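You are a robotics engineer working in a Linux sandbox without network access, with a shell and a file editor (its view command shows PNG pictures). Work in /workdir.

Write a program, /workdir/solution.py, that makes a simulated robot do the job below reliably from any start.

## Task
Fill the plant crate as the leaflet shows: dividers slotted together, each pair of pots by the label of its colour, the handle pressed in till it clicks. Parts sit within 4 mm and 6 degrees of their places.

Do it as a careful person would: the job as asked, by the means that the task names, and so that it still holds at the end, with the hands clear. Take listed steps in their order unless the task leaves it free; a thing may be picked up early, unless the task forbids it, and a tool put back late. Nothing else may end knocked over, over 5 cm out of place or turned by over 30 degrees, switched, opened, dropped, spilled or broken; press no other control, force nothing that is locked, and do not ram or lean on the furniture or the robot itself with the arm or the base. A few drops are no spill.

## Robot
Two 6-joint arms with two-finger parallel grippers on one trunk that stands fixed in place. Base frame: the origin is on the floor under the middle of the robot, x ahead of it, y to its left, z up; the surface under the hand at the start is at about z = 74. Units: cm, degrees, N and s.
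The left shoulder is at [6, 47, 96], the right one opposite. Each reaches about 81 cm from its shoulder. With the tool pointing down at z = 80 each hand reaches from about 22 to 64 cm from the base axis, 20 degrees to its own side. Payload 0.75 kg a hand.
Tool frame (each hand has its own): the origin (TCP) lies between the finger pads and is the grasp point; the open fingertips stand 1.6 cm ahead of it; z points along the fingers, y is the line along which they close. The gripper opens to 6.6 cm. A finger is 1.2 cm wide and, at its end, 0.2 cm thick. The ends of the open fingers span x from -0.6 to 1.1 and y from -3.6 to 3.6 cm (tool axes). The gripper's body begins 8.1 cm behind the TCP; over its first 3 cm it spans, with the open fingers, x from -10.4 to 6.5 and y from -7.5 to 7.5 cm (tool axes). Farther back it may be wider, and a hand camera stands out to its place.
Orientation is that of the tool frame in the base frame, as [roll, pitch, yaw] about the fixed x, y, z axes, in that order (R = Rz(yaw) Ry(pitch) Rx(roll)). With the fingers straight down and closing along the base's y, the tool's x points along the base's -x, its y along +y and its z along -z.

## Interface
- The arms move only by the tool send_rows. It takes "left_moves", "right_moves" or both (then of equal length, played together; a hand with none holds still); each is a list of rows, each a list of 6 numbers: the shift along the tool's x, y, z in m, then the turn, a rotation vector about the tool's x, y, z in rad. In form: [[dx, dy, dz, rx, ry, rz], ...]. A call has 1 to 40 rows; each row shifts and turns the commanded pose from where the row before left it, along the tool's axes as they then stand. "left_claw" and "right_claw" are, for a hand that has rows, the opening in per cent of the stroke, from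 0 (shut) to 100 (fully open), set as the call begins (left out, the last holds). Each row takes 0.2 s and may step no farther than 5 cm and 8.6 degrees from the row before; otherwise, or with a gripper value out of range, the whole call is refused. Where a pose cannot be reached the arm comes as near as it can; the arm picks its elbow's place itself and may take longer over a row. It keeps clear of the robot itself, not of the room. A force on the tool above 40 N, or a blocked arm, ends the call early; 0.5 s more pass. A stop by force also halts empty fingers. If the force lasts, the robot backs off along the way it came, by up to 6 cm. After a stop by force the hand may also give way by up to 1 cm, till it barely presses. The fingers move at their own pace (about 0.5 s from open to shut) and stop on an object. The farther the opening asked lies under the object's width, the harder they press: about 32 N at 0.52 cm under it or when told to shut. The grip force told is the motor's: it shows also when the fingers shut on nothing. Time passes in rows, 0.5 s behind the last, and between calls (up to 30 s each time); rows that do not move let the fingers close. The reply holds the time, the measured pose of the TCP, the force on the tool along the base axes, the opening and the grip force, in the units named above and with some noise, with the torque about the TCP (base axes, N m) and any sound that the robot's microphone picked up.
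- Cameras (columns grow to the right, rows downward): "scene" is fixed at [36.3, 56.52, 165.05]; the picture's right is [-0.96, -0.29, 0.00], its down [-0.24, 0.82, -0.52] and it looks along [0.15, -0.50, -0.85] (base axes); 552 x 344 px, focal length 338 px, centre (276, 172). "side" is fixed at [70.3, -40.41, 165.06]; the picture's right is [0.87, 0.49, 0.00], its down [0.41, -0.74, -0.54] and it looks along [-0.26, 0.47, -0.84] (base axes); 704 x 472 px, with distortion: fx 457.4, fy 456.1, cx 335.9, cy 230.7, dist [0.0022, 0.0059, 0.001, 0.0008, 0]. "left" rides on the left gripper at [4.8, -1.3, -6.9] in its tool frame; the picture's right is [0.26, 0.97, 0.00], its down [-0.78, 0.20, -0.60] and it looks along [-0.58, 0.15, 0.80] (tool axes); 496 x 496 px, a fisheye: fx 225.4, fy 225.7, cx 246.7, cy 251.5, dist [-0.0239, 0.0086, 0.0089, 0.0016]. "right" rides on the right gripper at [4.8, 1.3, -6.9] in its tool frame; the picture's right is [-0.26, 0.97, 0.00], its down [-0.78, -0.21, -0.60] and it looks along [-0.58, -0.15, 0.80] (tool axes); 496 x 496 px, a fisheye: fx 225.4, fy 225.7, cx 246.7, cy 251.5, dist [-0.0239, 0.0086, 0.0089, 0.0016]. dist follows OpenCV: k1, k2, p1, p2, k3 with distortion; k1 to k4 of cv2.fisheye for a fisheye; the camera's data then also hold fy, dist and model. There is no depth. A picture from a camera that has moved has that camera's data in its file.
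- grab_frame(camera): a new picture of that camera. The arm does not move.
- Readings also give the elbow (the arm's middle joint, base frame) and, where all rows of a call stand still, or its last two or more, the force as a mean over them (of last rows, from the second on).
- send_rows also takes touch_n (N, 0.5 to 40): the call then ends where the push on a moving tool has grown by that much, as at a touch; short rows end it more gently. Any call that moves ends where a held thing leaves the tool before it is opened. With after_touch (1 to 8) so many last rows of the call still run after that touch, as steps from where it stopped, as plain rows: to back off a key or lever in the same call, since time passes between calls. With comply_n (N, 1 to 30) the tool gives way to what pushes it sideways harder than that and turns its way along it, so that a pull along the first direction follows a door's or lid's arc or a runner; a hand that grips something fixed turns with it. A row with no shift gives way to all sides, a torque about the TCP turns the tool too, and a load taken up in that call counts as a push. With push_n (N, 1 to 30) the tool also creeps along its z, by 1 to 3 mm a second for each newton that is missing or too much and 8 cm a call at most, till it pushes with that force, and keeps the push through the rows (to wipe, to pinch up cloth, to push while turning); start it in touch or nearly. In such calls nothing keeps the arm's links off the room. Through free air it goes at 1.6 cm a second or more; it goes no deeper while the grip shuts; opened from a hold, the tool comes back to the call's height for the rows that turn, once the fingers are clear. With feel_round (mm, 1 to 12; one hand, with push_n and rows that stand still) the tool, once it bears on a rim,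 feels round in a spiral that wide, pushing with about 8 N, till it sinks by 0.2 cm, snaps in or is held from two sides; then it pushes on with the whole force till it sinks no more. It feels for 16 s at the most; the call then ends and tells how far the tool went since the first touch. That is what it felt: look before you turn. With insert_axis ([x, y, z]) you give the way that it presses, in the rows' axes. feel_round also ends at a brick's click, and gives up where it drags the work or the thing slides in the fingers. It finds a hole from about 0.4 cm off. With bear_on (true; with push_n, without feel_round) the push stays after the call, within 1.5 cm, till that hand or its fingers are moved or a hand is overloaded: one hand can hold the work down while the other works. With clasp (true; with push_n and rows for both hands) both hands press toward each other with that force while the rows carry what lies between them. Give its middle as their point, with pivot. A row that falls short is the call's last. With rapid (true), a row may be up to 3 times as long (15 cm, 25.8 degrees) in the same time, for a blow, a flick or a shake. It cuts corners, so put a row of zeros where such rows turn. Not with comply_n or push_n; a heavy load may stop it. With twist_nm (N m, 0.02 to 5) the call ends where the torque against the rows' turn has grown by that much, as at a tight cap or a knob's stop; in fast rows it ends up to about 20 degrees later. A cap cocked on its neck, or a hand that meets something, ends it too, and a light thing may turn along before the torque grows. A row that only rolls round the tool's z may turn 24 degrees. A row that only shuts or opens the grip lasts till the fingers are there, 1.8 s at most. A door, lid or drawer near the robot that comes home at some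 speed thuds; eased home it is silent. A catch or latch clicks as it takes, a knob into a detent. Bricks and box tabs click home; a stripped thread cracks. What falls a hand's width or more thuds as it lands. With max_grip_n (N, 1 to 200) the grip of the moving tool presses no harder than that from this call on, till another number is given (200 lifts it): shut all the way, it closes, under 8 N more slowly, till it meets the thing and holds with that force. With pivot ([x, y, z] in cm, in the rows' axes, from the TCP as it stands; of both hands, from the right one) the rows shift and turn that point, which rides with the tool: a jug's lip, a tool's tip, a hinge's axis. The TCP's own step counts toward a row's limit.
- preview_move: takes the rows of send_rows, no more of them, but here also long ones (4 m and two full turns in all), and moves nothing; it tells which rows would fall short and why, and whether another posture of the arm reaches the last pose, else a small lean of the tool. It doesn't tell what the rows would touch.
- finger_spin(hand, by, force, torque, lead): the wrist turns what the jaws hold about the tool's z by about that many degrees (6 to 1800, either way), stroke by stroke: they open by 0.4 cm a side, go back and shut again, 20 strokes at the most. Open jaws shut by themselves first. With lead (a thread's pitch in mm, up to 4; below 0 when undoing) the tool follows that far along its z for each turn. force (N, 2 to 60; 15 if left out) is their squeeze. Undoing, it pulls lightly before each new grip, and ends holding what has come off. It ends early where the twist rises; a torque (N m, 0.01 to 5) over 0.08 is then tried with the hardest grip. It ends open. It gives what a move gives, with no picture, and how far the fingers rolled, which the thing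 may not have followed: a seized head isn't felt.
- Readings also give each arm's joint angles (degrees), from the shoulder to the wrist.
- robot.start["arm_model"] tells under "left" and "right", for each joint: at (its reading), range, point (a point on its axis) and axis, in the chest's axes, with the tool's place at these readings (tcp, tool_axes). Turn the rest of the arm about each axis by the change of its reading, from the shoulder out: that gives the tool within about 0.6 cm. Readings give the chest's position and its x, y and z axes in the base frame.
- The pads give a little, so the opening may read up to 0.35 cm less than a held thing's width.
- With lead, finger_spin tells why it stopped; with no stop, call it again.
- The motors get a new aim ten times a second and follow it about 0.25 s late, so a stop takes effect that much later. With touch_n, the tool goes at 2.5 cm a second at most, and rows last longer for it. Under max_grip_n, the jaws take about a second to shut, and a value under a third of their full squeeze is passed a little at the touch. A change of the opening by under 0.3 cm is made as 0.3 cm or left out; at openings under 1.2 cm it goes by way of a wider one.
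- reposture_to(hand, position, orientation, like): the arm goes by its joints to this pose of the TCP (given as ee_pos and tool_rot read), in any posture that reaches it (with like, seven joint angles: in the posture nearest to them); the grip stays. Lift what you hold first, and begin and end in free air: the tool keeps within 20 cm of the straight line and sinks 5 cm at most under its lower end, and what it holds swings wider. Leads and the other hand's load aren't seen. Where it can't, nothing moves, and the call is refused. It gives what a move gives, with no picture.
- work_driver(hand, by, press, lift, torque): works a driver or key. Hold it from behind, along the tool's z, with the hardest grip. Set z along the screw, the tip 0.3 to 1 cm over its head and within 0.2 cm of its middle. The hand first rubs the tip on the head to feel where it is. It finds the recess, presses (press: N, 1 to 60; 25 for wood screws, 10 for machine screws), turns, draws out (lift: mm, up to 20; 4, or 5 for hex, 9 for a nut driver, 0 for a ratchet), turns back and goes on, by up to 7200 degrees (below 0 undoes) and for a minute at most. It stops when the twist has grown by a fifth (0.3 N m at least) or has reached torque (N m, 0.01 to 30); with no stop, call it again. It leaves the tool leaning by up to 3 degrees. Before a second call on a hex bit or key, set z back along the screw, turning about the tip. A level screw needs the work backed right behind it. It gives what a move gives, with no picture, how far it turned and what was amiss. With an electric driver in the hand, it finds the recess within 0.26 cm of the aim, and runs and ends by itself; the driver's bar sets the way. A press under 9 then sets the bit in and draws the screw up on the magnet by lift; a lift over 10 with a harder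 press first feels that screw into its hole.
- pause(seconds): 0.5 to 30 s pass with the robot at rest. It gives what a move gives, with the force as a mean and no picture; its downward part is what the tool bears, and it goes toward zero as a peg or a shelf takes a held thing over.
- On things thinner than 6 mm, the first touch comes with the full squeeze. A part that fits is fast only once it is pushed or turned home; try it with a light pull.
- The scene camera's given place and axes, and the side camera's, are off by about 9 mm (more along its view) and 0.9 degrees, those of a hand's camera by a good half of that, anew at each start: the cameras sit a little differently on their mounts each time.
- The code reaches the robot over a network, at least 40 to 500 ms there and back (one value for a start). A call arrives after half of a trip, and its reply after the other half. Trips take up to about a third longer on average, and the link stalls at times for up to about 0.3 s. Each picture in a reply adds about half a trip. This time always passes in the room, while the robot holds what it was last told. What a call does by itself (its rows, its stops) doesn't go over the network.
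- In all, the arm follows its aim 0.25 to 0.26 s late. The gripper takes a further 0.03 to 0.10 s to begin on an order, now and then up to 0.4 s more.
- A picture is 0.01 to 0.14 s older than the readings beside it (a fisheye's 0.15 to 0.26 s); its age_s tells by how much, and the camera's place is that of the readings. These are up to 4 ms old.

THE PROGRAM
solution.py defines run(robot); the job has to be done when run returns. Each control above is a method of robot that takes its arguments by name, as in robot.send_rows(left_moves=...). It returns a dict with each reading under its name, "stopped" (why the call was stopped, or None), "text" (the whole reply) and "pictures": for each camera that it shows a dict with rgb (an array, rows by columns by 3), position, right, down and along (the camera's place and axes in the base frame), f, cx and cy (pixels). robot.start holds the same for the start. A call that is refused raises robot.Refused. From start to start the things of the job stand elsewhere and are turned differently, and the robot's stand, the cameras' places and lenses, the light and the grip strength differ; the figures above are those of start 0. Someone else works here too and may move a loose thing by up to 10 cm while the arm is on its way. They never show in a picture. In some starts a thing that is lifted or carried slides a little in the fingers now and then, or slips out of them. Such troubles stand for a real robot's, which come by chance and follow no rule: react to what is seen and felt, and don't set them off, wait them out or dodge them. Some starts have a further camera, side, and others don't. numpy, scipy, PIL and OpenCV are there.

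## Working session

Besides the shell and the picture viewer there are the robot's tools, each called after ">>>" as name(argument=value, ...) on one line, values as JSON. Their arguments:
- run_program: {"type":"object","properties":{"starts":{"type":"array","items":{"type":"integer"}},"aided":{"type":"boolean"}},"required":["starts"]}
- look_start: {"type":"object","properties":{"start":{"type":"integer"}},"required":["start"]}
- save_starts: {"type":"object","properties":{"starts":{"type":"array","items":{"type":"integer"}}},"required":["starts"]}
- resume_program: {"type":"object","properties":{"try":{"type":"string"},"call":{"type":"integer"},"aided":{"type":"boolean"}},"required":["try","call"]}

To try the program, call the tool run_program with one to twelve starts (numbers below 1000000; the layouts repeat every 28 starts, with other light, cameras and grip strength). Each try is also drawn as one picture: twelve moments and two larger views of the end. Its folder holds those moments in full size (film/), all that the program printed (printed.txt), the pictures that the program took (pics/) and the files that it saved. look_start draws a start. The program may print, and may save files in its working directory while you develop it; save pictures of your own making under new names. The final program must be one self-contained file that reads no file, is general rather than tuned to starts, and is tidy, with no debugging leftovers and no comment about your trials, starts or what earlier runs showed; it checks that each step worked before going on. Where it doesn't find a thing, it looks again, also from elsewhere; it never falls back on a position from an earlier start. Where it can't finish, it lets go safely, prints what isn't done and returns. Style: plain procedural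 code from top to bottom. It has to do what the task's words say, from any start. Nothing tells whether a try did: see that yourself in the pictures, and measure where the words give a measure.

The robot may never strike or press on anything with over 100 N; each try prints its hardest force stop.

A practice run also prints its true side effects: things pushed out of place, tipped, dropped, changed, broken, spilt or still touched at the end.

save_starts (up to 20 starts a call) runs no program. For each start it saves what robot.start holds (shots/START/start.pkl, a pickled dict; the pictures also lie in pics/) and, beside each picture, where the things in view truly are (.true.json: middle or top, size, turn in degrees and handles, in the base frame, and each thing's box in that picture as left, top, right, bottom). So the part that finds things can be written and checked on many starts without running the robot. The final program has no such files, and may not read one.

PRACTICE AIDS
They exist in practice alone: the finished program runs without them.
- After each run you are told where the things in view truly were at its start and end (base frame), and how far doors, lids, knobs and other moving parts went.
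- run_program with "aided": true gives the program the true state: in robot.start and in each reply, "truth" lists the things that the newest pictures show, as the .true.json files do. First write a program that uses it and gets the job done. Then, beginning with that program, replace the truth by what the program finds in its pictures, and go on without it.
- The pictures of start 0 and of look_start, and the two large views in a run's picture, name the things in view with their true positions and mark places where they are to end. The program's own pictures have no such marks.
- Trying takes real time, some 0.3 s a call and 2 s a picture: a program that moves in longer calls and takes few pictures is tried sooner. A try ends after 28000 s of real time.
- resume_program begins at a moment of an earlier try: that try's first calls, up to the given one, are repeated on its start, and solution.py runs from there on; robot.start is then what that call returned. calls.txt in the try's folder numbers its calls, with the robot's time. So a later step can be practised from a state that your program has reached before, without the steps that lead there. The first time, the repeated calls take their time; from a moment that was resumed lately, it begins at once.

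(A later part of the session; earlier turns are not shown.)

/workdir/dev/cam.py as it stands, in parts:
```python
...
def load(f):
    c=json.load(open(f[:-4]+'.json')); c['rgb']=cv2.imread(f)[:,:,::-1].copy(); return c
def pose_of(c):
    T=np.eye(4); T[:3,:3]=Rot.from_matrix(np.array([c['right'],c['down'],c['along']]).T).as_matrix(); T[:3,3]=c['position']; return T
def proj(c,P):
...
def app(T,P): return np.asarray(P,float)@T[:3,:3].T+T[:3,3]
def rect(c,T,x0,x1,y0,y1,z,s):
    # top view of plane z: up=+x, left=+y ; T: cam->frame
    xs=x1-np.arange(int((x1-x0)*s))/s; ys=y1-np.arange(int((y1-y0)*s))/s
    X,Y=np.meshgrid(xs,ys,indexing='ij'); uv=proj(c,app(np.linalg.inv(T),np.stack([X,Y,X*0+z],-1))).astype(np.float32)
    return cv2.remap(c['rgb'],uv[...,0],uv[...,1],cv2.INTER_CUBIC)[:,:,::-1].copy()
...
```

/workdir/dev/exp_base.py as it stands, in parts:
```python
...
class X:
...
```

View /workdir/dev/m1.png

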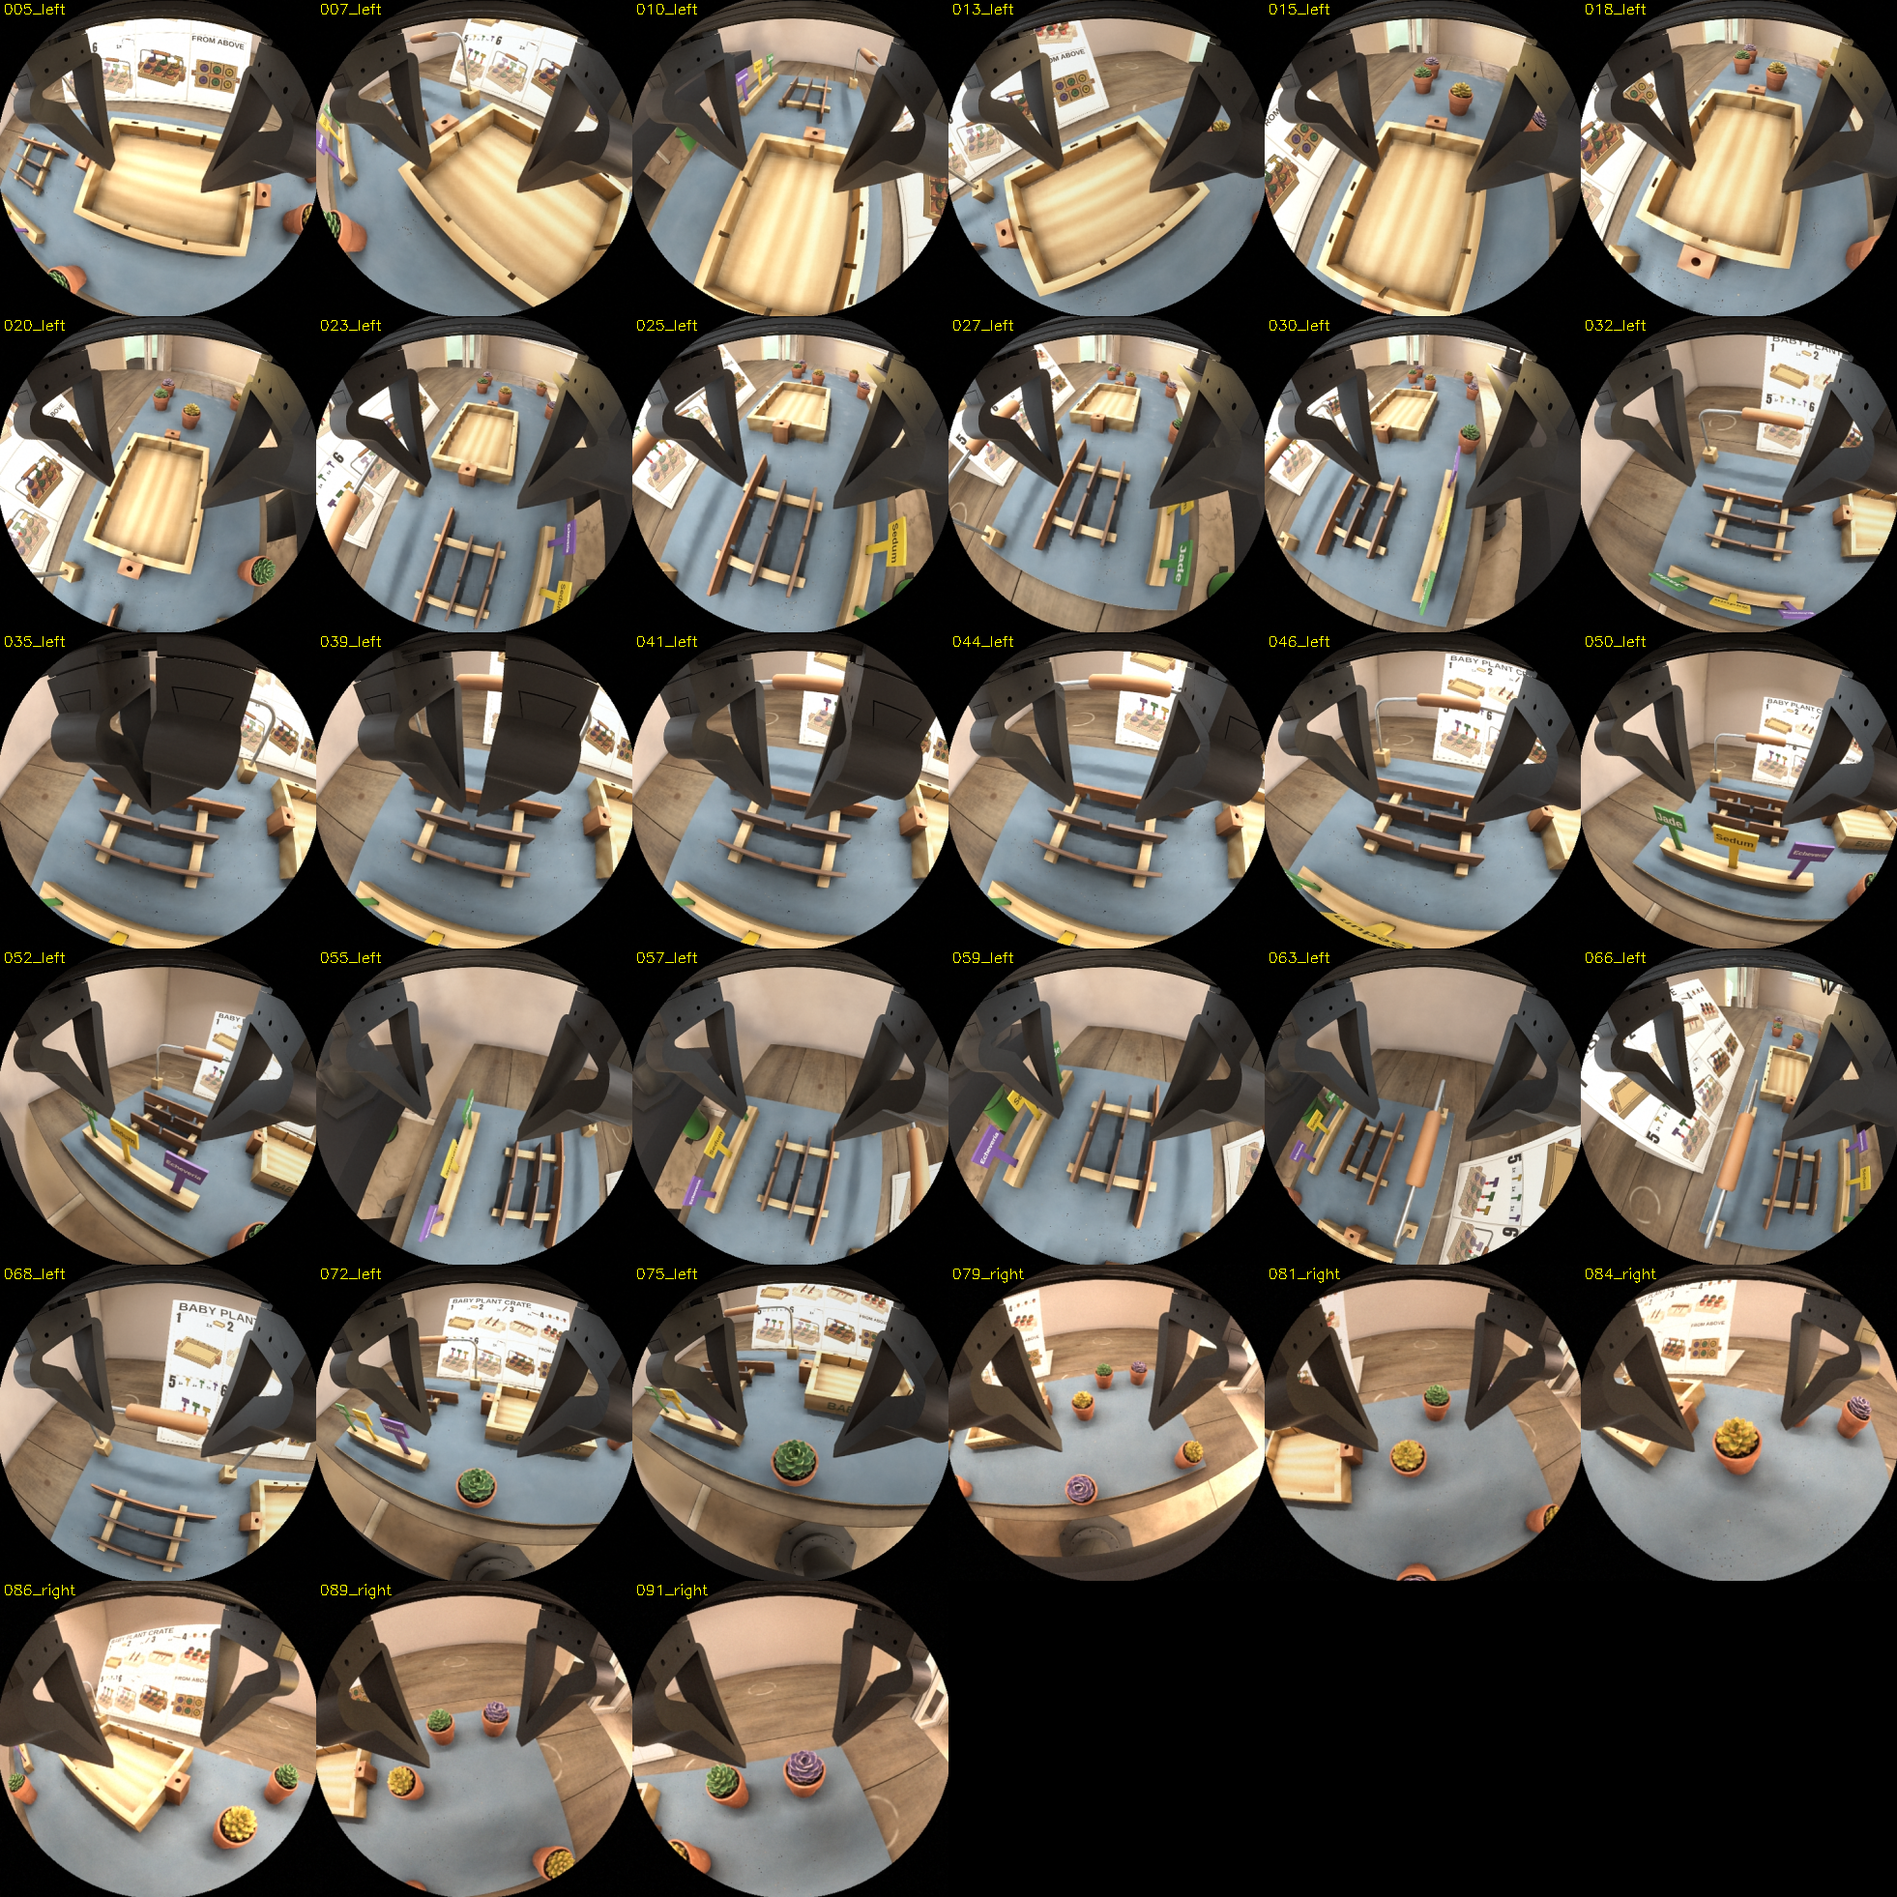

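```bash
cd /workdir/dev; cat >> cam.py <<'E'
from scipy.optimize import least_squares
def inc(T,d):
    S=T.copy(); S[:3,:3]=Rot.from_rotvec(d[3:6]).as_matrix()@T[:3,:3]; S[:3,3]=T[:3,3]+d[:3]; return S
def grid(im,x0,x1,y0,y1,s,step=1):
    for x in np.arange(np.ceil(x0),x1,step):
        r=int(round((x1-x)*s)); im[max(r,0):r+1,::6]=(255,0,0); cv2.putText(im,f'{x:g}',(2,r-2),0,.4,(0,0,255),1)
    for y in np.arange(np.ceil(y0),y1,step):
        r=int(round((y1-y)*s)); im[::6,max(r,0):r+1]=(255,0,0); cv2.putText(im,f'{y:g}',(r+2,12),0,.4,(0,0,255),1)
    return im
E
python3 - <<'E'
from cam import *
c=load('../runs/004_start12/pics/026_left.png')
T0=pose_of(c); T0[:3,3]-=[47,9.8,75.2]
uv=np.array([(97.5,48.5),(418,139),(110,65.3),(402.5,145.8),(71.8,162.8),(389.8,231.5),(220.8,268.5),(298,281.5),(59.5,141.8),(405,221.5),(61.5,179.5),(388.5,247.5)])
def pts(p):
    a,w,hz,hy,lx,ly,sw=p
    return np.array([(-7.5,-a,3.4),(-7.5,a,3.4),(-7.5+w,-a+w,3.4),(-7.5+w,a-w,3.4),(0,-hy,hz),(0,hy,hz),(lx,0,3.4),(lx,ly,3.4),(-sw,-13,hz),(-sw,13,hz),(sw,-13,hz),(sw,13,hz)])
p0=np.array([11,1.1,3.8,12,7,6.5,1.2])
f=lambda x:np.r_[(proj(c,app(np.linalg.inv(inc(T0,x[:6])),pts(x[6:])))-uv).ravel(),(x[6:]-p0)*[.1,.1,1,.1,10,.1,.1]]
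s=least_squares(f,np.r_[np.zeros(6),p0]); print(s.x[:3],np.degrees(s.x[3:6]),s.x[6:],np.abs(s.fun).max())
T=inc(T0,s.x[:6])
im=rect(c,T,-8.5,8.5,-14,14,3.4,50); cv2.imwrite('m1.png',grid(im,-8.5,8.5,-14,14,50))
E
```

```text
[ 0.01414217 -0.20873752  0.45365174] [1.8556383  0.76098226 0.20844404] [10.82073787  1.12403728  3.9730762  11.94206624  6.99651897  6.63425589
  1.3688763 ] 0.7260191886978191
```

View /workdir/dev/m1.png

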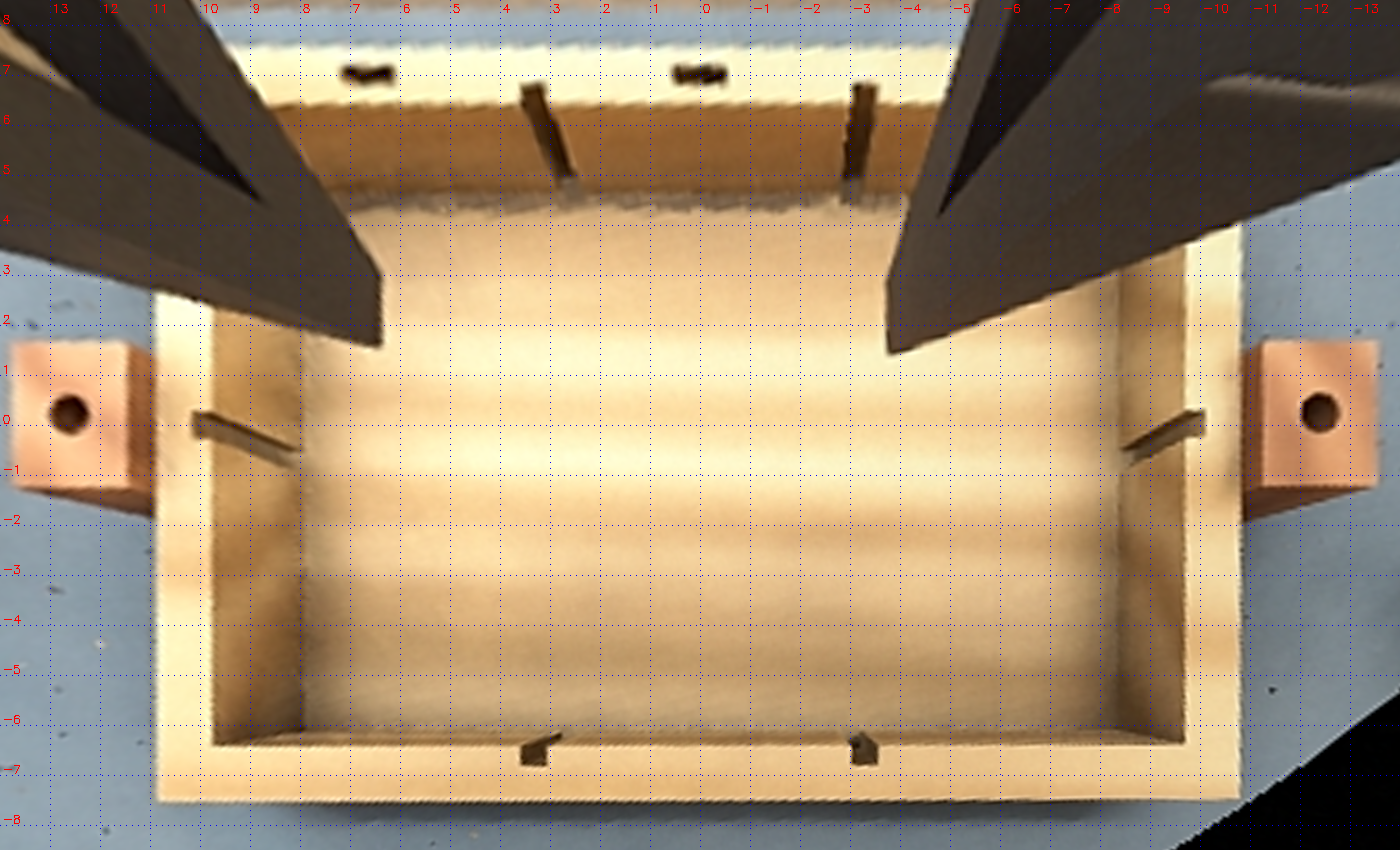

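```bash
mkdir -p /workdir/src; cd /workdir/src; cat > a_math.py <<'E'
import numpy as np
import cv2
from scipy.spatial import ConvexHull
from scipy.spatial.transform import Rotation
from scipy.ndimage import gaussian_filter1d

# ---------------------------------------------------------------- poses (4 x 4, cm)


def turn(x=0.0, y=0.0, z=0.0):
    """Rotation by degrees about the fixed x, y and z axes."""
    return Rotation.from_euler("xyz", [x, y, z], degrees=True).as_matrix()


def pose(place=(0, 0, 0), rotation=None):
    T = np.eye(4)
    T[:3, 3] = place
    if rotation is not None:
        T[:3, :3] = rotation
    return T


def inverse(T):
    return pose(-T[:3, :3].T @ T[:3, 3], T[:3, :3].T)


def carry(T, points):
    return np.asarray(points, float) @ T[:3, :3].T + T[:3, 3]


def rotvec(R):
    return Rotation.from_matrix(R).as_rotvec()


def nudge(T, step):
    """T shifted by step[:3] and turned about its own origin by step[3:], in the outer axes."""
    return pose(T[:3, 3] + step[:3], Rotation.from_rotvec(step[3:]).as_matrix() @ T[:3, :3])


def step_between(A, B):
    return np.r_[B[:3, 3] - A[:3, 3], rotvec(B[:3, :3] @ A[:3, :3].T)]


def heading(T):
    return np.degrees(np.arctan2(T[1, 0], T[0, 0]))


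def unit(v):
    v = np.asarray(v, float)
    return v / (np.linalg.norm(v, axis=-1, keepdims=True) + 1e-12)


def skew(v):
    return np.array([[0, -v[2], v[1]], [v[2], 0, -v[0]], [-v[1], v[0], 0]])

E
cat > b_shape.py <<'E'

# ---------------------------------------------------------------- shapes
# A shape has edges, which are looked for in pictures, and convex solids, which hide edges.
# An edge sample is a row: point, tangent, way into the face, colour weights, radius.
# The weighted colour rises on the way in; zero weights take any change of colour.
# With a radius the sample is the outline of a round bar about that point.

ANY = (0, 0, 0)
BRIGHT = (0.6, 0.4, 0)
DARK = (-0.6, -0.4, 0)
WARM = (0.9, 0.2, -0.9)
BLUE = (-1.2, 0, 1.2)
RED = (1.2, -1.2, 0)


def line(a, b, inward=(0, 0, 0), colour=ANY, radius=0.0, spacing=0.4, margin=0.1):
    a, b = np.array(a, float), np.array(b, float)
    length = np.linalg.norm(b - a)
    count = max(1, int(round(length / spacing)))
    free = max(0.0, 1 - 2 * margin / length)
    share = 0.5 + free * ((np.arange(count) + 0.5) / count - 0.5)
    rows = np.tile(np.r_[a, unit(b - a), inward, colour, 0.0], (count, 1))
    rows[:, :3] += share[:, None] * (b - a)
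    rows[:, 12] = np.interp(share, [0, 1], np.broadcast_to(radius, 2))
    return rows


def outline(corners, normal, colour, closed=True, **options):
    """Border of a flat face whose corners run anticlockwise about its normal."""
    corners = np.array(corners, float)
    pairs = list(zip(corners, np.roll(corners, -1, axis=0)))
    return np.vstack([line(a, b, np.cross(normal, b - a), colour, **options)
                      for a, b in pairs[:None if closed else -1]])


def rectangle(x0, x1, y0, y1, z, colour, **options):
    return outline([(x0, y0, z), (x1, y0, z), (x1, y1, z), (x0, y1, z)], (0, 0, 1), colour, **options)


def circle(x, y, z, radius, colour, count=16):
    angle = np.arange(count) * 2 * np.pi / count
    out = np.c_[np.cos(angle), np.sin(angle), 0 * angle]
    return np.c_[out * radius + (x, y, z), np.cross((0, 0, 1), out), -out,
                 np.tile(colour, (count, 1)), np.zeros(count)]


def bar(a, b, radius, colour, **options):
    radius = np.array(radius, float)
    return np.vstack([line(a, b, colour=colour, radius=side * radius, **options) for side in (1, -1)])


def uprights(x0, x1, y0, y1, z0, z1, **options):
    return np.vstack([line((x, y, z0), (x, y, z1), **options) for x in (x0, x1) for y in (y0, y1)])


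def hull(points):
    """A convex solid: its planes and its corners."""
    points = np.array(points, float)
    return np.unique(ConvexHull(points).equations.round(6), axis=0), points


def box(x0, x1, y0, y1, z0, z1):
    return hull([(x, y, z) for x in (x0, x1) for y in (y0, y1) for z in (z0, z1)])


def shape(edges, solids):
    return {"edges": np.vstack(edges) if len(edges) else np.zeros((0, 13)), "solids": solids}

E
cat > d_fit.py <<'E'

# ---------------------------------------------------------------- fitting shapes to pictures


def project(picture, points):
    """Pixels of points given in the camera's axes."""
    x, y, z = np.moveaxis(points, -1, 0)
    if picture.get("model") == "fisheye":
        radius = np.hypot(x, y) + 1e-9
        angle = np.arctan2(radius, z)
        scale = angle * np.polyval(list(picture["dist"][::-1]) + [1], angle ** 2) / radius
    else:
        scale = 1 / np.maximum(z, 1e-3)
    return np.stack([picture["f"] * x * scale + picture["cx"],
                     picture.get("fy", picture["f"]) * y * scale + picture["cy"]], -1)


def in_view(picture, points):
    uv = project(picture, points)
    height, width = picture["rgb"].shape[:2]
    inside = (uv > 4).all(-1) & (uv[..., 0] < width - 5) & (uv[..., 1] < height - 5) & (points[..., 2] > 0)
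    if picture.get("model") == "fisheye":
        inside &= np.hypot(uv[..., 0] - width / 2, uv[..., 1] - height / 2) < width / 2 - 8
    return inside


def colours_at(picture, uv):
    if "smooth" not in picture:
        picture["smooth"] = cv2.GaussianBlur(picture["rgb"].astype(np.float32), (0, 0), 0.7)
    uv = uv.astype(np.float32)
    return cv2.remap(picture["smooth"], uv[..., 0], uv[..., 1], cv2.INTER_CUBIC, borderMode=cv2.BORDER_REPLICATE)


def hidden(eye, points, things, poses, skin=0.04):
    """Which points lie behind a solid, as seen from the eye."""
    behind = np.zeros(len(points), bool)
    for name, thing in things.items():
        back = inverse(poses[name])
        start = carry(back, eye)
        rays = carry(back, points) - start
        for planes, _ in thing["solids"]:
            gap = -(planes[:, :3] @ start + planes[:, 3] + skin)
            if (gap > 0).all():
                continue
            slope = rays @ planes[:, :3].T
            at = gap / np.where(np.abs(slope) < 1e-9, 1e-9, slope)
            enter = np.where(slope < 0, at, 0).max(1)
            leave = np.where(slope >= 0, at, 1).min(1)
            behind |= (enter < np.minimum(leave, 1)) & (leave > 0)
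    return behind


def scan(picture, camera, name, things, poses, reach):
    """Edge strength across each visible edge sample of a thing, up to reach pixels to both sides."""
    edges, T, eye = things[name]["edges"], poses[name], poses[camera][:3, 3]
    back = inverse(poses[camera])
    points = carry(T, edges[:, :3])
    tangent, inward = edges[:, 3:6] @ T[:3, :3].T, edges[:, 6:9] @ T[:3, :3].T
    swell = unit(np.cross(tangent, points - eye)) * edges[:, 12:]
    points, inward = points + swell, inward - swell
    keep = in_view(picture, carry(back, points))
    keep &= np.linalg.norm(np.cross(tangent, unit(points - eye)), axis=1) > 0.2
    keep[keep] = ~hidden(eye, points[keep], things, poses)
    if not keep.any():
        return None
    points, tangent, inward, weights = points[keep], tangent[keep], inward[keep], edges[keep, 9:12]
    uv = project(picture, carry(back, points))
    rate = np.stack([project(picture, carry(back, points + d)) - uv for d in np.eye(3) * 1e-3], -1) * 1e3
    along = unit(np.einsum("nij,nj->ni", rate, tangent))
    across = np.c_[-along[:, 1], along[:, 0]]
    rate = np.einsum("ni,nij->nj", across, rate)
    side = np.where((rate * inward).sum(1) < 0, -1, 1)[:, None]
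    across, rate = across * side, rate * side
    offsets = np.arange(-2 * reach - 2, 2 * reach + 3) / 2
    lanes = uv[:, None] + offsets[:, None] * across[:, None]
    colour = sum(colours_at(picture, lanes + k * along[:, None]) for k in (-0.8, 0, 0.8)) / 3
    change = colour[:, 2:] - colour[:, :-2]
    strength = np.where(weights.any(1)[:, None], np.einsum("nkc,nc->nk", change, weights),
                        np.linalg.norm(change, axis=2) * 0.6)
    level = (colour.mean((1, 2))[:, None] + 40) / 170
    return {"camera": camera, "name": name, "points": points, "rate": rate, "uv": uv, "across": across,
            "index": np.flatnonzero(keep), "strength": np.maximum(strength, 0) / level}


def nearest_edges(strength):
    """Offset in pixels and trust of the likeliest edge on each scan line."""
    middle = strength.shape[1] // 2
    inner = strength[:, 1:-1]
    peak = (inner >= strength[:, :-2]) & (inner > strength[:, 2:]) & (inner > 3)
    far = (np.arange(1, strength.shape[1] - 1) - middle) / middle
    merit = peak * inner / (inner + 15) * np.exp(-1.5 * far ** 2)
    best = merit.argmax(1) + 1
    before, top, after = (strength[np.arange(len(best)), best + k] for k in (-1, 0, 1))
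    shift = 0.5 * (before - after) / np.minimum(before - 2 * top + after, -1e-6)
    return (best + np.clip(shift, -1, 1) - middle) / 2, (merit.max(1) > 0) * top / (top + 10)


def edge_jacobian(lines, poses, free):
    J = np.zeros((len(lines["points"]), 6 * len(free)))
    for name, sign in ((lines["name"], 1), (lines["camera"], -1)):
        if name in free:
            k = 6 * free.index(name)
            J[:, k:k + 6] += sign * np.c_[lines["rate"], np.cross(lines["points"] - poses[name][:3, 3], lines["rate"])]
    return J


def tie(a, b, expected, shift, angle, at=(0, 0, 0)):
    """Belief that b stands at the expected pose in a: spreads in cm and degrees along b's axes, about b's point at."""
    spread = np.r_[np.broadcast_to(shift, 3), np.radians(np.broadcast_to(angle, 3))]
    return a, b, expected @ pose(at), spread, pose(at)


def tie_equations(ties, poses, free):
    H, g = np.eye(6 * len(free)) * 1e-6, np.zeros(6 * len(free))
    for a, b, expected, spread, at in ties:
        A, B = poses[a] @ expected, poses[b] @ at
        to_own = np.kron(np.eye(2), A[:3, :3].T) / spread[:, None]
        J = np.zeros((6, 6 * len(free)))
        for name, sign in ((b, 1), (a, -1)):
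            if name in free:
                k = 6 * free.index(name)
                lever = np.eye(6)
                lever[:3, 3:] = -skew(B[:3, 3] - poses[name][:3, 3])
                J[:, k:k + 6] += sign * to_own @ lever
        H += J.T @ J
        g -= J.T @ (to_own @ step_between(A, B))
    return H, g


def scan_all(views, things, poses, reach):
    found = [scan(picture, camera, name, things, poses, reach) for picture, camera, names in views for name in names]
    return [lines for lines in found if lines is not None]


def apply_step(poses, free, step):
    for k, name in enumerate(free):
        poses[name] = nudge(poses[name], step[6 * k:6 * k + 6])


def search(views, things, poses, free, ties, reach):
    """Coarse fit: draws poses from what the ties allow and narrows down on those that meet most edges."""
    found = scan_all(views, things, poses, reach)
    if not found:
        return
    J = np.vstack([edge_jacobian(lines, poses, free) for lines in found])
    strength = np.vstack([lines["strength"] for lines in found])
    random = np.random.default_rng(0)
    pick = random.permutation(len(J))[:400]
    J, strength = J[pick], strength[pick] / (strength[pick] + 12)
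    H, g = tie_equations(ties, poses, free)
    expected = np.linalg.solve(H, g)
    mean, cov = expected, np.linalg.inv(H)
    rows, last = np.arange(len(J)), strength.shape[1] - 1
    for blur in np.geomspace(max(1.0, reach / 6), 0.7, 7):
        merit = gaussian_filter1d(strength, 2 * blur, axis=1, mode="constant")
        merit[:, [0, -1]] = 0
        steps = random.multivariate_normal(mean, cov, 1500, check_valid="ignore")
        column = np.clip(np.rint(2 * steps @ J.T).astype(int) + last // 2, 0, last)
        score = merit[rows, column].mean(1)
        doubt = np.einsum("ni,ij,nj->n", steps - expected, H, steps - expected)
        best = steps[np.argsort(0.002 * doubt * score.max() - score)[:40]]
        mean, cov = best.mean(0), 1.5 * np.cov(best.T) + 0.02 * cov
    apply_step(poses, free, best[:10].mean(0))


def refine(views, things, poses, free, ties, reaches=(4, 3, 2, 2)):
    """Fine fit of the free poses. Returns for each camera and thing: edges met, and edges in view."""
    tally = {}
    for reach in reaches:
        found = scan_all(views, things, poses, reach)
        if not found:
            break
        J = np.vstack([edge_jacobian(lines, poses, free) for lines in found])
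        offset, trust = np.hstack([nearest_edges(lines["strength"]) for lines in found])
        H, g = tie_equations(ties, poses, free)
        step = np.zeros(len(g))
        for width in np.geomspace(reach / 2, 0.2 * reach + 0.1, 5):
            weight = trust / (1 + ((offset - J @ step) / width) ** 2) ** 2
            step = np.linalg.solve(H + J.T @ (weight[:, None] * J), g + J.T @ (weight * offset))
        apply_step(poses, free, step)
        met = (np.abs(offset - J @ step) < 0.9) & (trust > 0.3)
        for lines, part in zip(found, np.split(met, np.cumsum([len(lines["uv"]) for lines in found]))):
            tally[lines["camera"], lines["name"]] = (int(part.sum()), len(part))
    return tally

E
cd ../dev; cat > calmodel.py <<'E'
exec(open('/workdir/src/a_math.py').read()); exec(open('/workdir/src/b_shape.py').read()); exec(open('/workdir/src/d_fit.py').read())
P0=dict(cx=7.5,cy=10.8,ix=6.4,iy=9.7,rim=3.2,gw=.25,gd=.4,gy=3.3,lx=7.0,ly=6.6,lw=.55,lt=.18,sx=1.4,sy0=10.8,sy1=13.0,sz=3.8,hy=11.9,hr=.35,
  bx=16,by=43, r0=-4.5,r1=6.5,ry=4.5,rw=.7,rz=1.3, hx=1.0,hl=9.5,hz=2.2,hc=-11, kx=12.5,ky=12,kw=1.1,kz=3.0,
  dl=6.7,dL=10.,dt=.2,d0=.3,d1=2.9,nw=.25,nz=1.6, aw=2.1,at=.15,a0=6.3,a1=8.9,asw=.5, wr=.3,wy=12.,wz=12.9,gr=1.,gl=4.,wb=2.,wx=12.5,wt=2.)
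def mk(p):
    globals().update(p)
    e=[rectangle(-cx,cx,-cy,cy,rim,BRIGHT,spacing=.5)]
    inner=[]
    for s in(1,-1):
        c=[(-ix,-iy),(-ix,-gy-gw),(-ix-gd,-gy-gw),(-ix-gd,-gy+gw),(-ix,-gy+gw),(-ix,gy-gw),(-ix-gd,gy-gw),(-ix-gd,gy+gw),(-ix,gy+gw),(-ix,iy),(-gw,iy),(-gw,iy+gd),(gw,iy+gd),(gw,iy)]
        inner+=[(s*a,s*b,rim) for a,b in c]
    e.append(outline(inner,(0,0,1),BRIGHT,spacing=.5))
    for y in(-ly,0,ly): e.append(rectangle(lx-lt,lx+lt,y-lw,y+lw,rim,DARK))
    so=[box(-cx,-ix,-cy,cy,0,rim),box(ix,cx,-cy,cy,0,rim),box(-cx,cx,iy,cy,0,rim),box(-cx,cx,-cy,-iy,0,rim)]
    for s in(1,-1):
        a,b=sorted((s*sy0,s*sy1)); e+= [rectangle(-sx,sx,a,b,sz,BRIGHT),circle(0,s*hy,sz,hr,DARK,10)]; so.append(box(-sx,sx,a,b,0,sz))
    T={'crate':shape(e,so)}
    e=[rectangle(-bx,bx,-by,by,0,BLUE,spacing=1.5)]; so=[]
    def block(x0,x1,y0,y1,z):
        e.append(rectangle(x0,x1,y0,y1,z,BRIGHT)); e.append(uprights(x0,x1,y0,y1,0.3,z)); so.append(box(x0,x1,y0,y1,0,z))
    for s in(1,-1):
        block(r0,r1,28.5+s*ry-rw,28.5+s*ry+rw,rz); block(kx-kw,kx+kw,28.5+s*ky-kw,28.5+s*ky+kw,kz)
    block(hc-hx,hc+hx,28.5-hl,28.5+hl,hz)
    T['board']=shape(e,so)
    e=[];so=[]
    for x,l in((-3,dl),(1,dl),(5,dL)):
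        e+=[rectangle(x-dt,x+dt,28.5-l,28.5+l,d1,ANY),uprights(x-dt,x+dt,28.5-l,28.5+l,d0,d1)]; so.append(box(x-dt,x+dt,28.5-l,28.5+l,d0,d1))
    T['div']=shape(e,so)
    e=[];so=[]
    for y in(21,28.5,36):
        for s in(1,-1):
            x=-11+s*at
            e.append(outline([(x,y-asw,hz),(x,y-asw,a0),(x,y-aw,a0),(x,y-aw,a1),(x,y+aw,a1),(x,y+aw,a0),(x,y+asw,a0),(x,y+asw,hz)],(1,0,0),ANY,closed=False))
        so+=[box(-11-at,-11+at,y-aw,y+aw,a0,a1),box(-11-at,-11+at,y-asw,y+asw,.3,a0)]
    T['lab']=shape(e,so)
    e=[];X=lambda z:wx+np.radians(wt)*(z-2)
    for s in(1,-1):
        e+=[bar((X(3.2),28.5+s*wy,3.2),(X(wz-wb),28.5+s*wy,wz-wb),wr,ANY),bar((X(wz),28.5+s*gl,wz),(X(wz),28.5+s*(wy-wb),wz),wr,ANY)]
    e.append(bar((X(wz),28.5-gl+.3,wz),(X(wz),28.5+gl-.3,wz),gr,RED))
    T['han']=shape(e,[box(X(wz)-.65,X(wz)+.65,28.5-gl,28.5+gl,wz-.65,wz+.65)])
    return T
def fingers(gap):
    so=[]
    for s in(1,-1):
        so.append(hull([(x,s*(gap/2+y),z) for x0,x1,y1,z in((-.8,.8,.4,1.8),(-1.9,2.2,2.2,-1.5),(-2.2,2.6,4.2,-3),(-2.2,2.6,4.2,-8.1)) for x in(x0,x1) for y in(-.15,y1)]))
    so.append(box(-10.4,3.,-7.5,7.5,-14,-7.6))
    return shape([],so)
def draw(pic,cam,things,poses,names=None,s=3):
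    im=cv2.resize(pic['rgb'][:,:,::-1],None,fx=s,fy=s,interpolation=cv2.INTER_CUBIC)
    for n in names or things:
        if not len(things[n]['edges']): continue
        l=scan(pic,cam,n,things,poses,2)
        if l is None: continue
        o,t=nearest_edges(l['strength'])
        for (u,v),oo,tt in zip(l['uv'],o,t):
            cv2.circle(im,(int((u+.5)*s*16-8),int((v+.5)*s*16-8)),20,(0,255,0) if abs(oo)<.9 and tt>.3 else (0,0,255),-1,cv2.LINE_AA,4)
    return im
E
cat > cal1.py <<'E'
from calmodel import *
import cam as C, glob, pickle, time
np.set_printoptions(precision=2,suppress=True,linewidth=200)
views=[]
for run in('004_start12','007_start12'):
    for f in sorted(glob.glob(f'../runs/{run}/pics/*_left.png')+glob.glob(f'../runs/{run}/pics/*_right.png')):
        if '000_' not in f: views.append((f,C.load(f)))
st=pickle.load(open('../shots/12/start.pkl','rb'))
mount={h:inverse(pose(st[h+'_ee_pos'],turn(*st[h+'_tool_rot'])))@C.pose_of(st['pictures'][h]) for h in('left','right')}
print(mount)
gaps={'007_start12/pics/035':0,'007_start12/pics/039':1,'007_start12/pics/041':2.6,'007_start12/pics/044':4.6}
B=pose((42.5,9.8,75.2)); out=[]
T=mk(P0)
for f,pic in views:
    h='left' if 'left' in f else 'right'
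    gap=next((g for k,g in gaps.items() if k in f),6.6)
    T['hand']=fingers(gap)
    c0=C.pose_of(pic)
    poses={n:B for n in T}; poses['crate']=pose((47,9.8,75.2)); poses['base']=np.eye(4); poses['cam']=c0; poses['hand']=c0@inverse(mount[h])
    ties=[tie('base','cam',c0,.6,2.5,at=inverse(mount[h])[:3,3]),tie('cam','hand',inverse(mount[h]),.001,.01)]
    t=time.time()
    V=[(pic,'cam',['crate','board','div','lab','han'])]
    search(V,T,poses,['cam','hand'],ties,30); search(V,T,poses,['cam','hand'],ties,10)
    r=refine(V,T,poses,['cam','hand'],ties)
    d=step_between(c0@inverse(mount[h]),poses['hand'])
    print(f[8:11],f[-13:-4],d[:3],np.degrees(d[3:]),{k[1]:v for k,v in r.items()},round(time.time()-t,1))
    out.append((f,h,gap,poses['cam']))
    cv2.imwrite('o_%s_%s.png'%(f[8:11],f.split('/')[-1][:3]),draw(pic,'cam',T,poses))
pickle.dump((out,mount),open('cal1.pkl','wb'))
E
python3 cal1.py
```

```text
{'left': array([[ 0.26, -0.78, -0.58,  4.74],
       [ 0.97,  0.21,  0.15, -1.27],
       [ 0.  , -0.6 ,  0.8 , -6.96],
       [ 0.  ,  0.  ,  0.  ,  1.  ]]), 'right': array([[-0.26, -0.78, -0.58,  4.77],
       [ 0.97, -0.2 , -0.15,  1.29],
       [ 0.  , -0.6 ,  0.8 , -6.99],
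       [ 0.  ,  0.  ,  0.  ,  1.  ]])}
004 002_right [-0.32  0.04  0.7 ] [-0.22  2.27  3.33] {'crate': (60, 77), 'board': (50, 60)} 0.1
004 /005_left [-0.55 -0.26  0.17] [1.5  0.65 0.28] {'crate': (153, 162), 'board': (86, 163), 'div': (69, 69), 'han': (68, 173)} 0.2
004 /007_left [-0.1  -0.11  0.13] [ 1.23  1.66 -0.04] {'crate': (79, 79), 'board': (47, 108), 'han': (88, 139)} 0.1
004 /011_left [-0.26 -0.19  0.2 ] [1.86 1.05 0.46] {'crate': (170, 170), 'board': (66, 119), 'div': (9, 9), 'han': (74, 117)} 0.2
004 /013_left [-0.22 -0.27  0.29] [2.39 1.29 0.53] {'crate': (130, 130), 'board': (32, 86), 'han': (60, 84)} 0.1
004 /017_left [-0.5  -0.04  0.06] [1.67 0.17 0.63] {'crate': (172, 172), 'board': (62, 96), 'han': (35, 74)} 0.1
004 /019_left [-0.56  0.09  0.05] [ 1.29 -0.43  0.46] {'crate': (138, 138), 'board': (49, 86), 'han': (16, 39)} 0.1
004 /024_left [-0.13  0.06  0.23] [1.72 0.58 0.2 ] {'crate': (320, 321), 'board': (85, 150), 'div': (284, 298)} 0.2
004 /026_left [-0.1   0.02  0.2 ] [1.75 0.67 0.09] {'crate': (282, 282), 'board': (56, 105), 'div': (198, 211)} 0.2
004 /029_left [-0.14  0.06  0.19] [1.71 0.83 0.18] {'crate': (235, 236), 'board': (50, 104), 'div': (104, 108), 'han': (6, 11)} 0.2
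004 /031_left [-0.02 -0.1   0.19] [ 1.64  0.79 -0.02] {'crate': (158, 164), 'board': (55, 137), 'div': (235, 252), 'han': (12, 22)} 0.2
004 /035_left [-0.1  -0.17  0.32] [ 1.35  1.29 -0.03] {'crate': (35, 38), 'board': (132, 255), 'div': (227, 234), 'lab': (133, 165), 'han': (44, 79)} 0.2
004 /037_left [-0.13 -0.17  0.26] [ 1.2   1.38 -0.11] {'crate': (7, 10), 'board': (74, 172), 'div': (204, 218), 'lab': (13, 13), 'han': (59, 77)} 0.2
004 /039_left [-0.09 -0.09  0.08] [1.37 1.16 0.32] {'crate': (51, 68), 'board': (79, 169), 'div': (268, 278), 'lab': (1, 4), 'han': (48, 82)} 0.2
004 /043_left [-0.07 -0.14  0.3 ] [ 1.48  1.31 -0.03] {'board': (128, 278), 'div': (238, 249), 'lab': (210, 237), 'han': (76, 136)} 0.2
004 /045_left [-0.01 -0.04  0.2 ] [1.65 0.98 0.52] {'board': (140, 252), 'div': (222, 236), 'lab': (141, 195), 'han': (79, 135)} 0.2
004 /049_left [-0.05  0.4   0.48] [ 0.41  1.71 -0.19] {'crate': (138, 158), 'board': (91, 259), 'div': (241, 292), 'han': (64, 118)} 0.2
007 /005_left [-0.06  0.03  0.26] [ 1.78  0.83 -0.09] {'crate': (227, 227), 'board': (97, 155), 'div': (221, 235), 'lab': (7, 7)} 0.2
007 /007_left [0.11 0.   0.18] [1.64 1.06 0.02] {'crate': (174, 174), 'board': (100, 152), 'lab': (70, 95), 'han': (52, 86)} 0.2
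007 /010_left [0.29 0.1  0.2 ] [1.34 1.07 0.16] {'crate': (208, 211), 'board': (194, 285), 'div': (273, 302), 'lab': (107, 173), 'han': (53, 86)} 0.2
007 /013_left [-0.24  0.17  0.18] [1.77 0.22 0.14] {'crate': (279, 279), 'board': (32, 71), 'div': (6, 6), 'han': (14, 23)} 0.2
007 /015_left [-0.2   0.36  0.19] [1.56 0.26 0.22] {'crate': (252, 252), 'board': (32, 51)} 0.1
007 /018_left [-0.18  0.34  0.22] [1.54 0.4  0.11] {'crate': (290, 290), 'board': (43, 71)} 0.1
007 /020_left [-0.21  0.34  0.23] [1.52 0.25 0.17] {'crate': (339, 340), 'board': (61, 108), 'div': (20, 21), 'han': (21, 26)} 0.2
007 /023_left [-0.21  0.26  0.31] [1.36 0.67 0.11] {'crate': (347, 364), 'board': (142, 292), 'div': (246, 250), 'lab': (116, 136), 'han': (26, 40)} 0.2
007 /025_left [-0.21  0.21  0.3 ] [1.15 0.86 0.02] {'crate': (330, 366), 'board': (127, 257), 'div': (269, 280), 'lab': (74, 85), 'han': (7, 7)} 0.4
007 /027_left [-0.2   0.17  0.29] [0.95 1.09 0.03] {'crate': (324, 369), 'board': (130, 319), 'div': (247, 261), 'lab': (67, 79), 'han': (27, 44)} 0.3
007 /030_left [-0.18  0.23  0.31] [ 1.15  0.98 -0.01] {'crate': (248, 278), 'board': (200, 353), 'div': (208, 218), 'lab': (151, 187), 'han': (11, 14)} 0.2
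007 /032_left [-0.09 -0.2   0.37] [ 1.36  1.47 -0.03] {'crate': (42, 47), 'board': (154, 293), 'div': (239, 245), 'lab': (187, 215), 'han': (63, 112)} 0.2
007 /035_left [-0.12 -0.15  0.28] [ 1.31  1.23 -0.12] {'crate': (59, 77), 'board': (62, 136), 'div': (157, 166), 'lab': (14, 15)} 0.2
007 /039_left [-0.13 -0.16  0.29] [ 1.33  1.15 -0.12] {'crate': (30, 47), 'board': (61, 133), 'div': (158, 166), 'lab': (15, 15)} 0.1
007 /041_left [-0.1  -0.16  0.25] [ 1.25  1.34 -0.12] {'crate': (12, 21), 'board': (65, 135), 'div': (177, 186), 'lab': (15, 16), 'han': (13, 26)} 0.2
007 /044_left [-0.1  -0.16  0.25] [ 1.22  1.34 -0.11] {'crate': (6, 10), 'board': (74, 150), 'div': (193, 202), 'lab': (16, 16), 'han': (31, 51)} 0.2
007 /046_left [-0.09 -0.16  0.15] [1.28 1.37 0.01] {'crate': (6, 8), 'board': (92, 172), 'div': (196, 206), 'lab': (49, 61), 'han': (55, 86)} 0.2
007 /050_left [ 0.01 -0.06  0.15] [1.7  0.81 0.58] {'crate': (25, 38), 'board': (131, 250), 'div': (227, 243), 'lab': (194, 240), 'han': (86, 132)} 0.2
007 /052_left [ 0.19 -0.06  0.25] [1.79 0.54 0.61] {'crate': (30, 40), 'board': (133, 267), 'div': (231, 247), 'lab': (162, 200), 'han': (59, 110)} 0.2
007 /055_left [ 0.31 -0.02  0.38] [0.84 1.88 0.01] {'board': (120, 226), 'div': (220, 228), 'lab': (165, 234)} 0.2
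007 /057_left [ 0.18 -0.04  0.32] [0.89 1.48 0.07] {'board': (129, 255), 'div': (257, 269), 'lab': (135, 162), 'han': (1, 19)} 0.2
007 /059_left [ 0.22 -0.01  0.27] [0.95 1.41 0.01] {'board': (94, 205), 'div': (248, 257), 'lab': (96, 114)} 0.2
007 /063_left [ 0.19 -0.03  0.31] [0.82 1.69 0.21] {'crate': (46, 51), 'board': (150, 314), 'div': (275, 289), 'lab': (157, 174), 'han': (64, 172)} 0.2
007 /066_left [-0.3   0.2   0.33] [1.07 0.96 0.3 ] {'crate': (233, 245), 'board': (184, 360), 'div': (249, 261), 'lab': (83, 100), 'han': (74, 172)} 0.2
007 /068_left [-0.27 -0.34  0.29] [1.59 0.97 0.21] {'crate': (112, 123), 'board': (79, 252), 'div': (262, 275), 'han': (25, 85)} 0.2
007 /072_left [0.09 0.02 0.17] [1.93 0.38 0.25] {'crate': (145, 158), 'board': (123, 207), 'div': (43, 45), 'lab': (169, 204), 'han': (54, 87)} 0.2
007 /075_left [-0.03  0.11  0.34] [ 1.61  0.87 -0.37] {'crate': (133, 165), 'board': (104, 165), 'div': (40, 47), 'lab': (34, 48), 'han': (59, 86)} 0.2
007 079_right [-0.69 -0.28  0.24] [-0.41  1.14  3.33] {'crate': (2, 2), 'board': (51, 61)} 0.1
007 081_right [-0.43 -0.24  0.24] [-0.16  1.41  3.4 ] {'crate': (54, 63), 'board': (24, 26)} 0.2
007 084_right [-0.28 -0.3  -0.06] [-0.94  1.    2.75] {'crate': (52, 56), 'board': (16, 20)} 0.1
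007 086_right [-0.31 -0.68 -0.12] [-1.07  0.44  3.04] {'crate': (182, 243), 'board': (34, 56), 'han': (6, 8)} 0.2
007 089_right [-0.44 -0.1   0.27] [-0.09  1.69  3.33] {'crate': (26, 32), 'board': (22, 29)} 0.1
007 091_right [-0.41 -0.13  0.07] [-0.63  1.67  3.19] {'crate': (5, 5), 'board': (19, 20)} 0.1
```

```bash
cd /workdir/dev; python3 - <<'E'
import cv2,numpy as np
a=cv2.imread('o_007_050.png')[::-1,::-1][330:1230,200:1250]
b=cv2.imread('o_004_035.png')[::-1,::-1][300:1200,330:1230]
cv2.imwrite('m1.png',np.hstack([a,b]))
E
```

```text
(no output)
```

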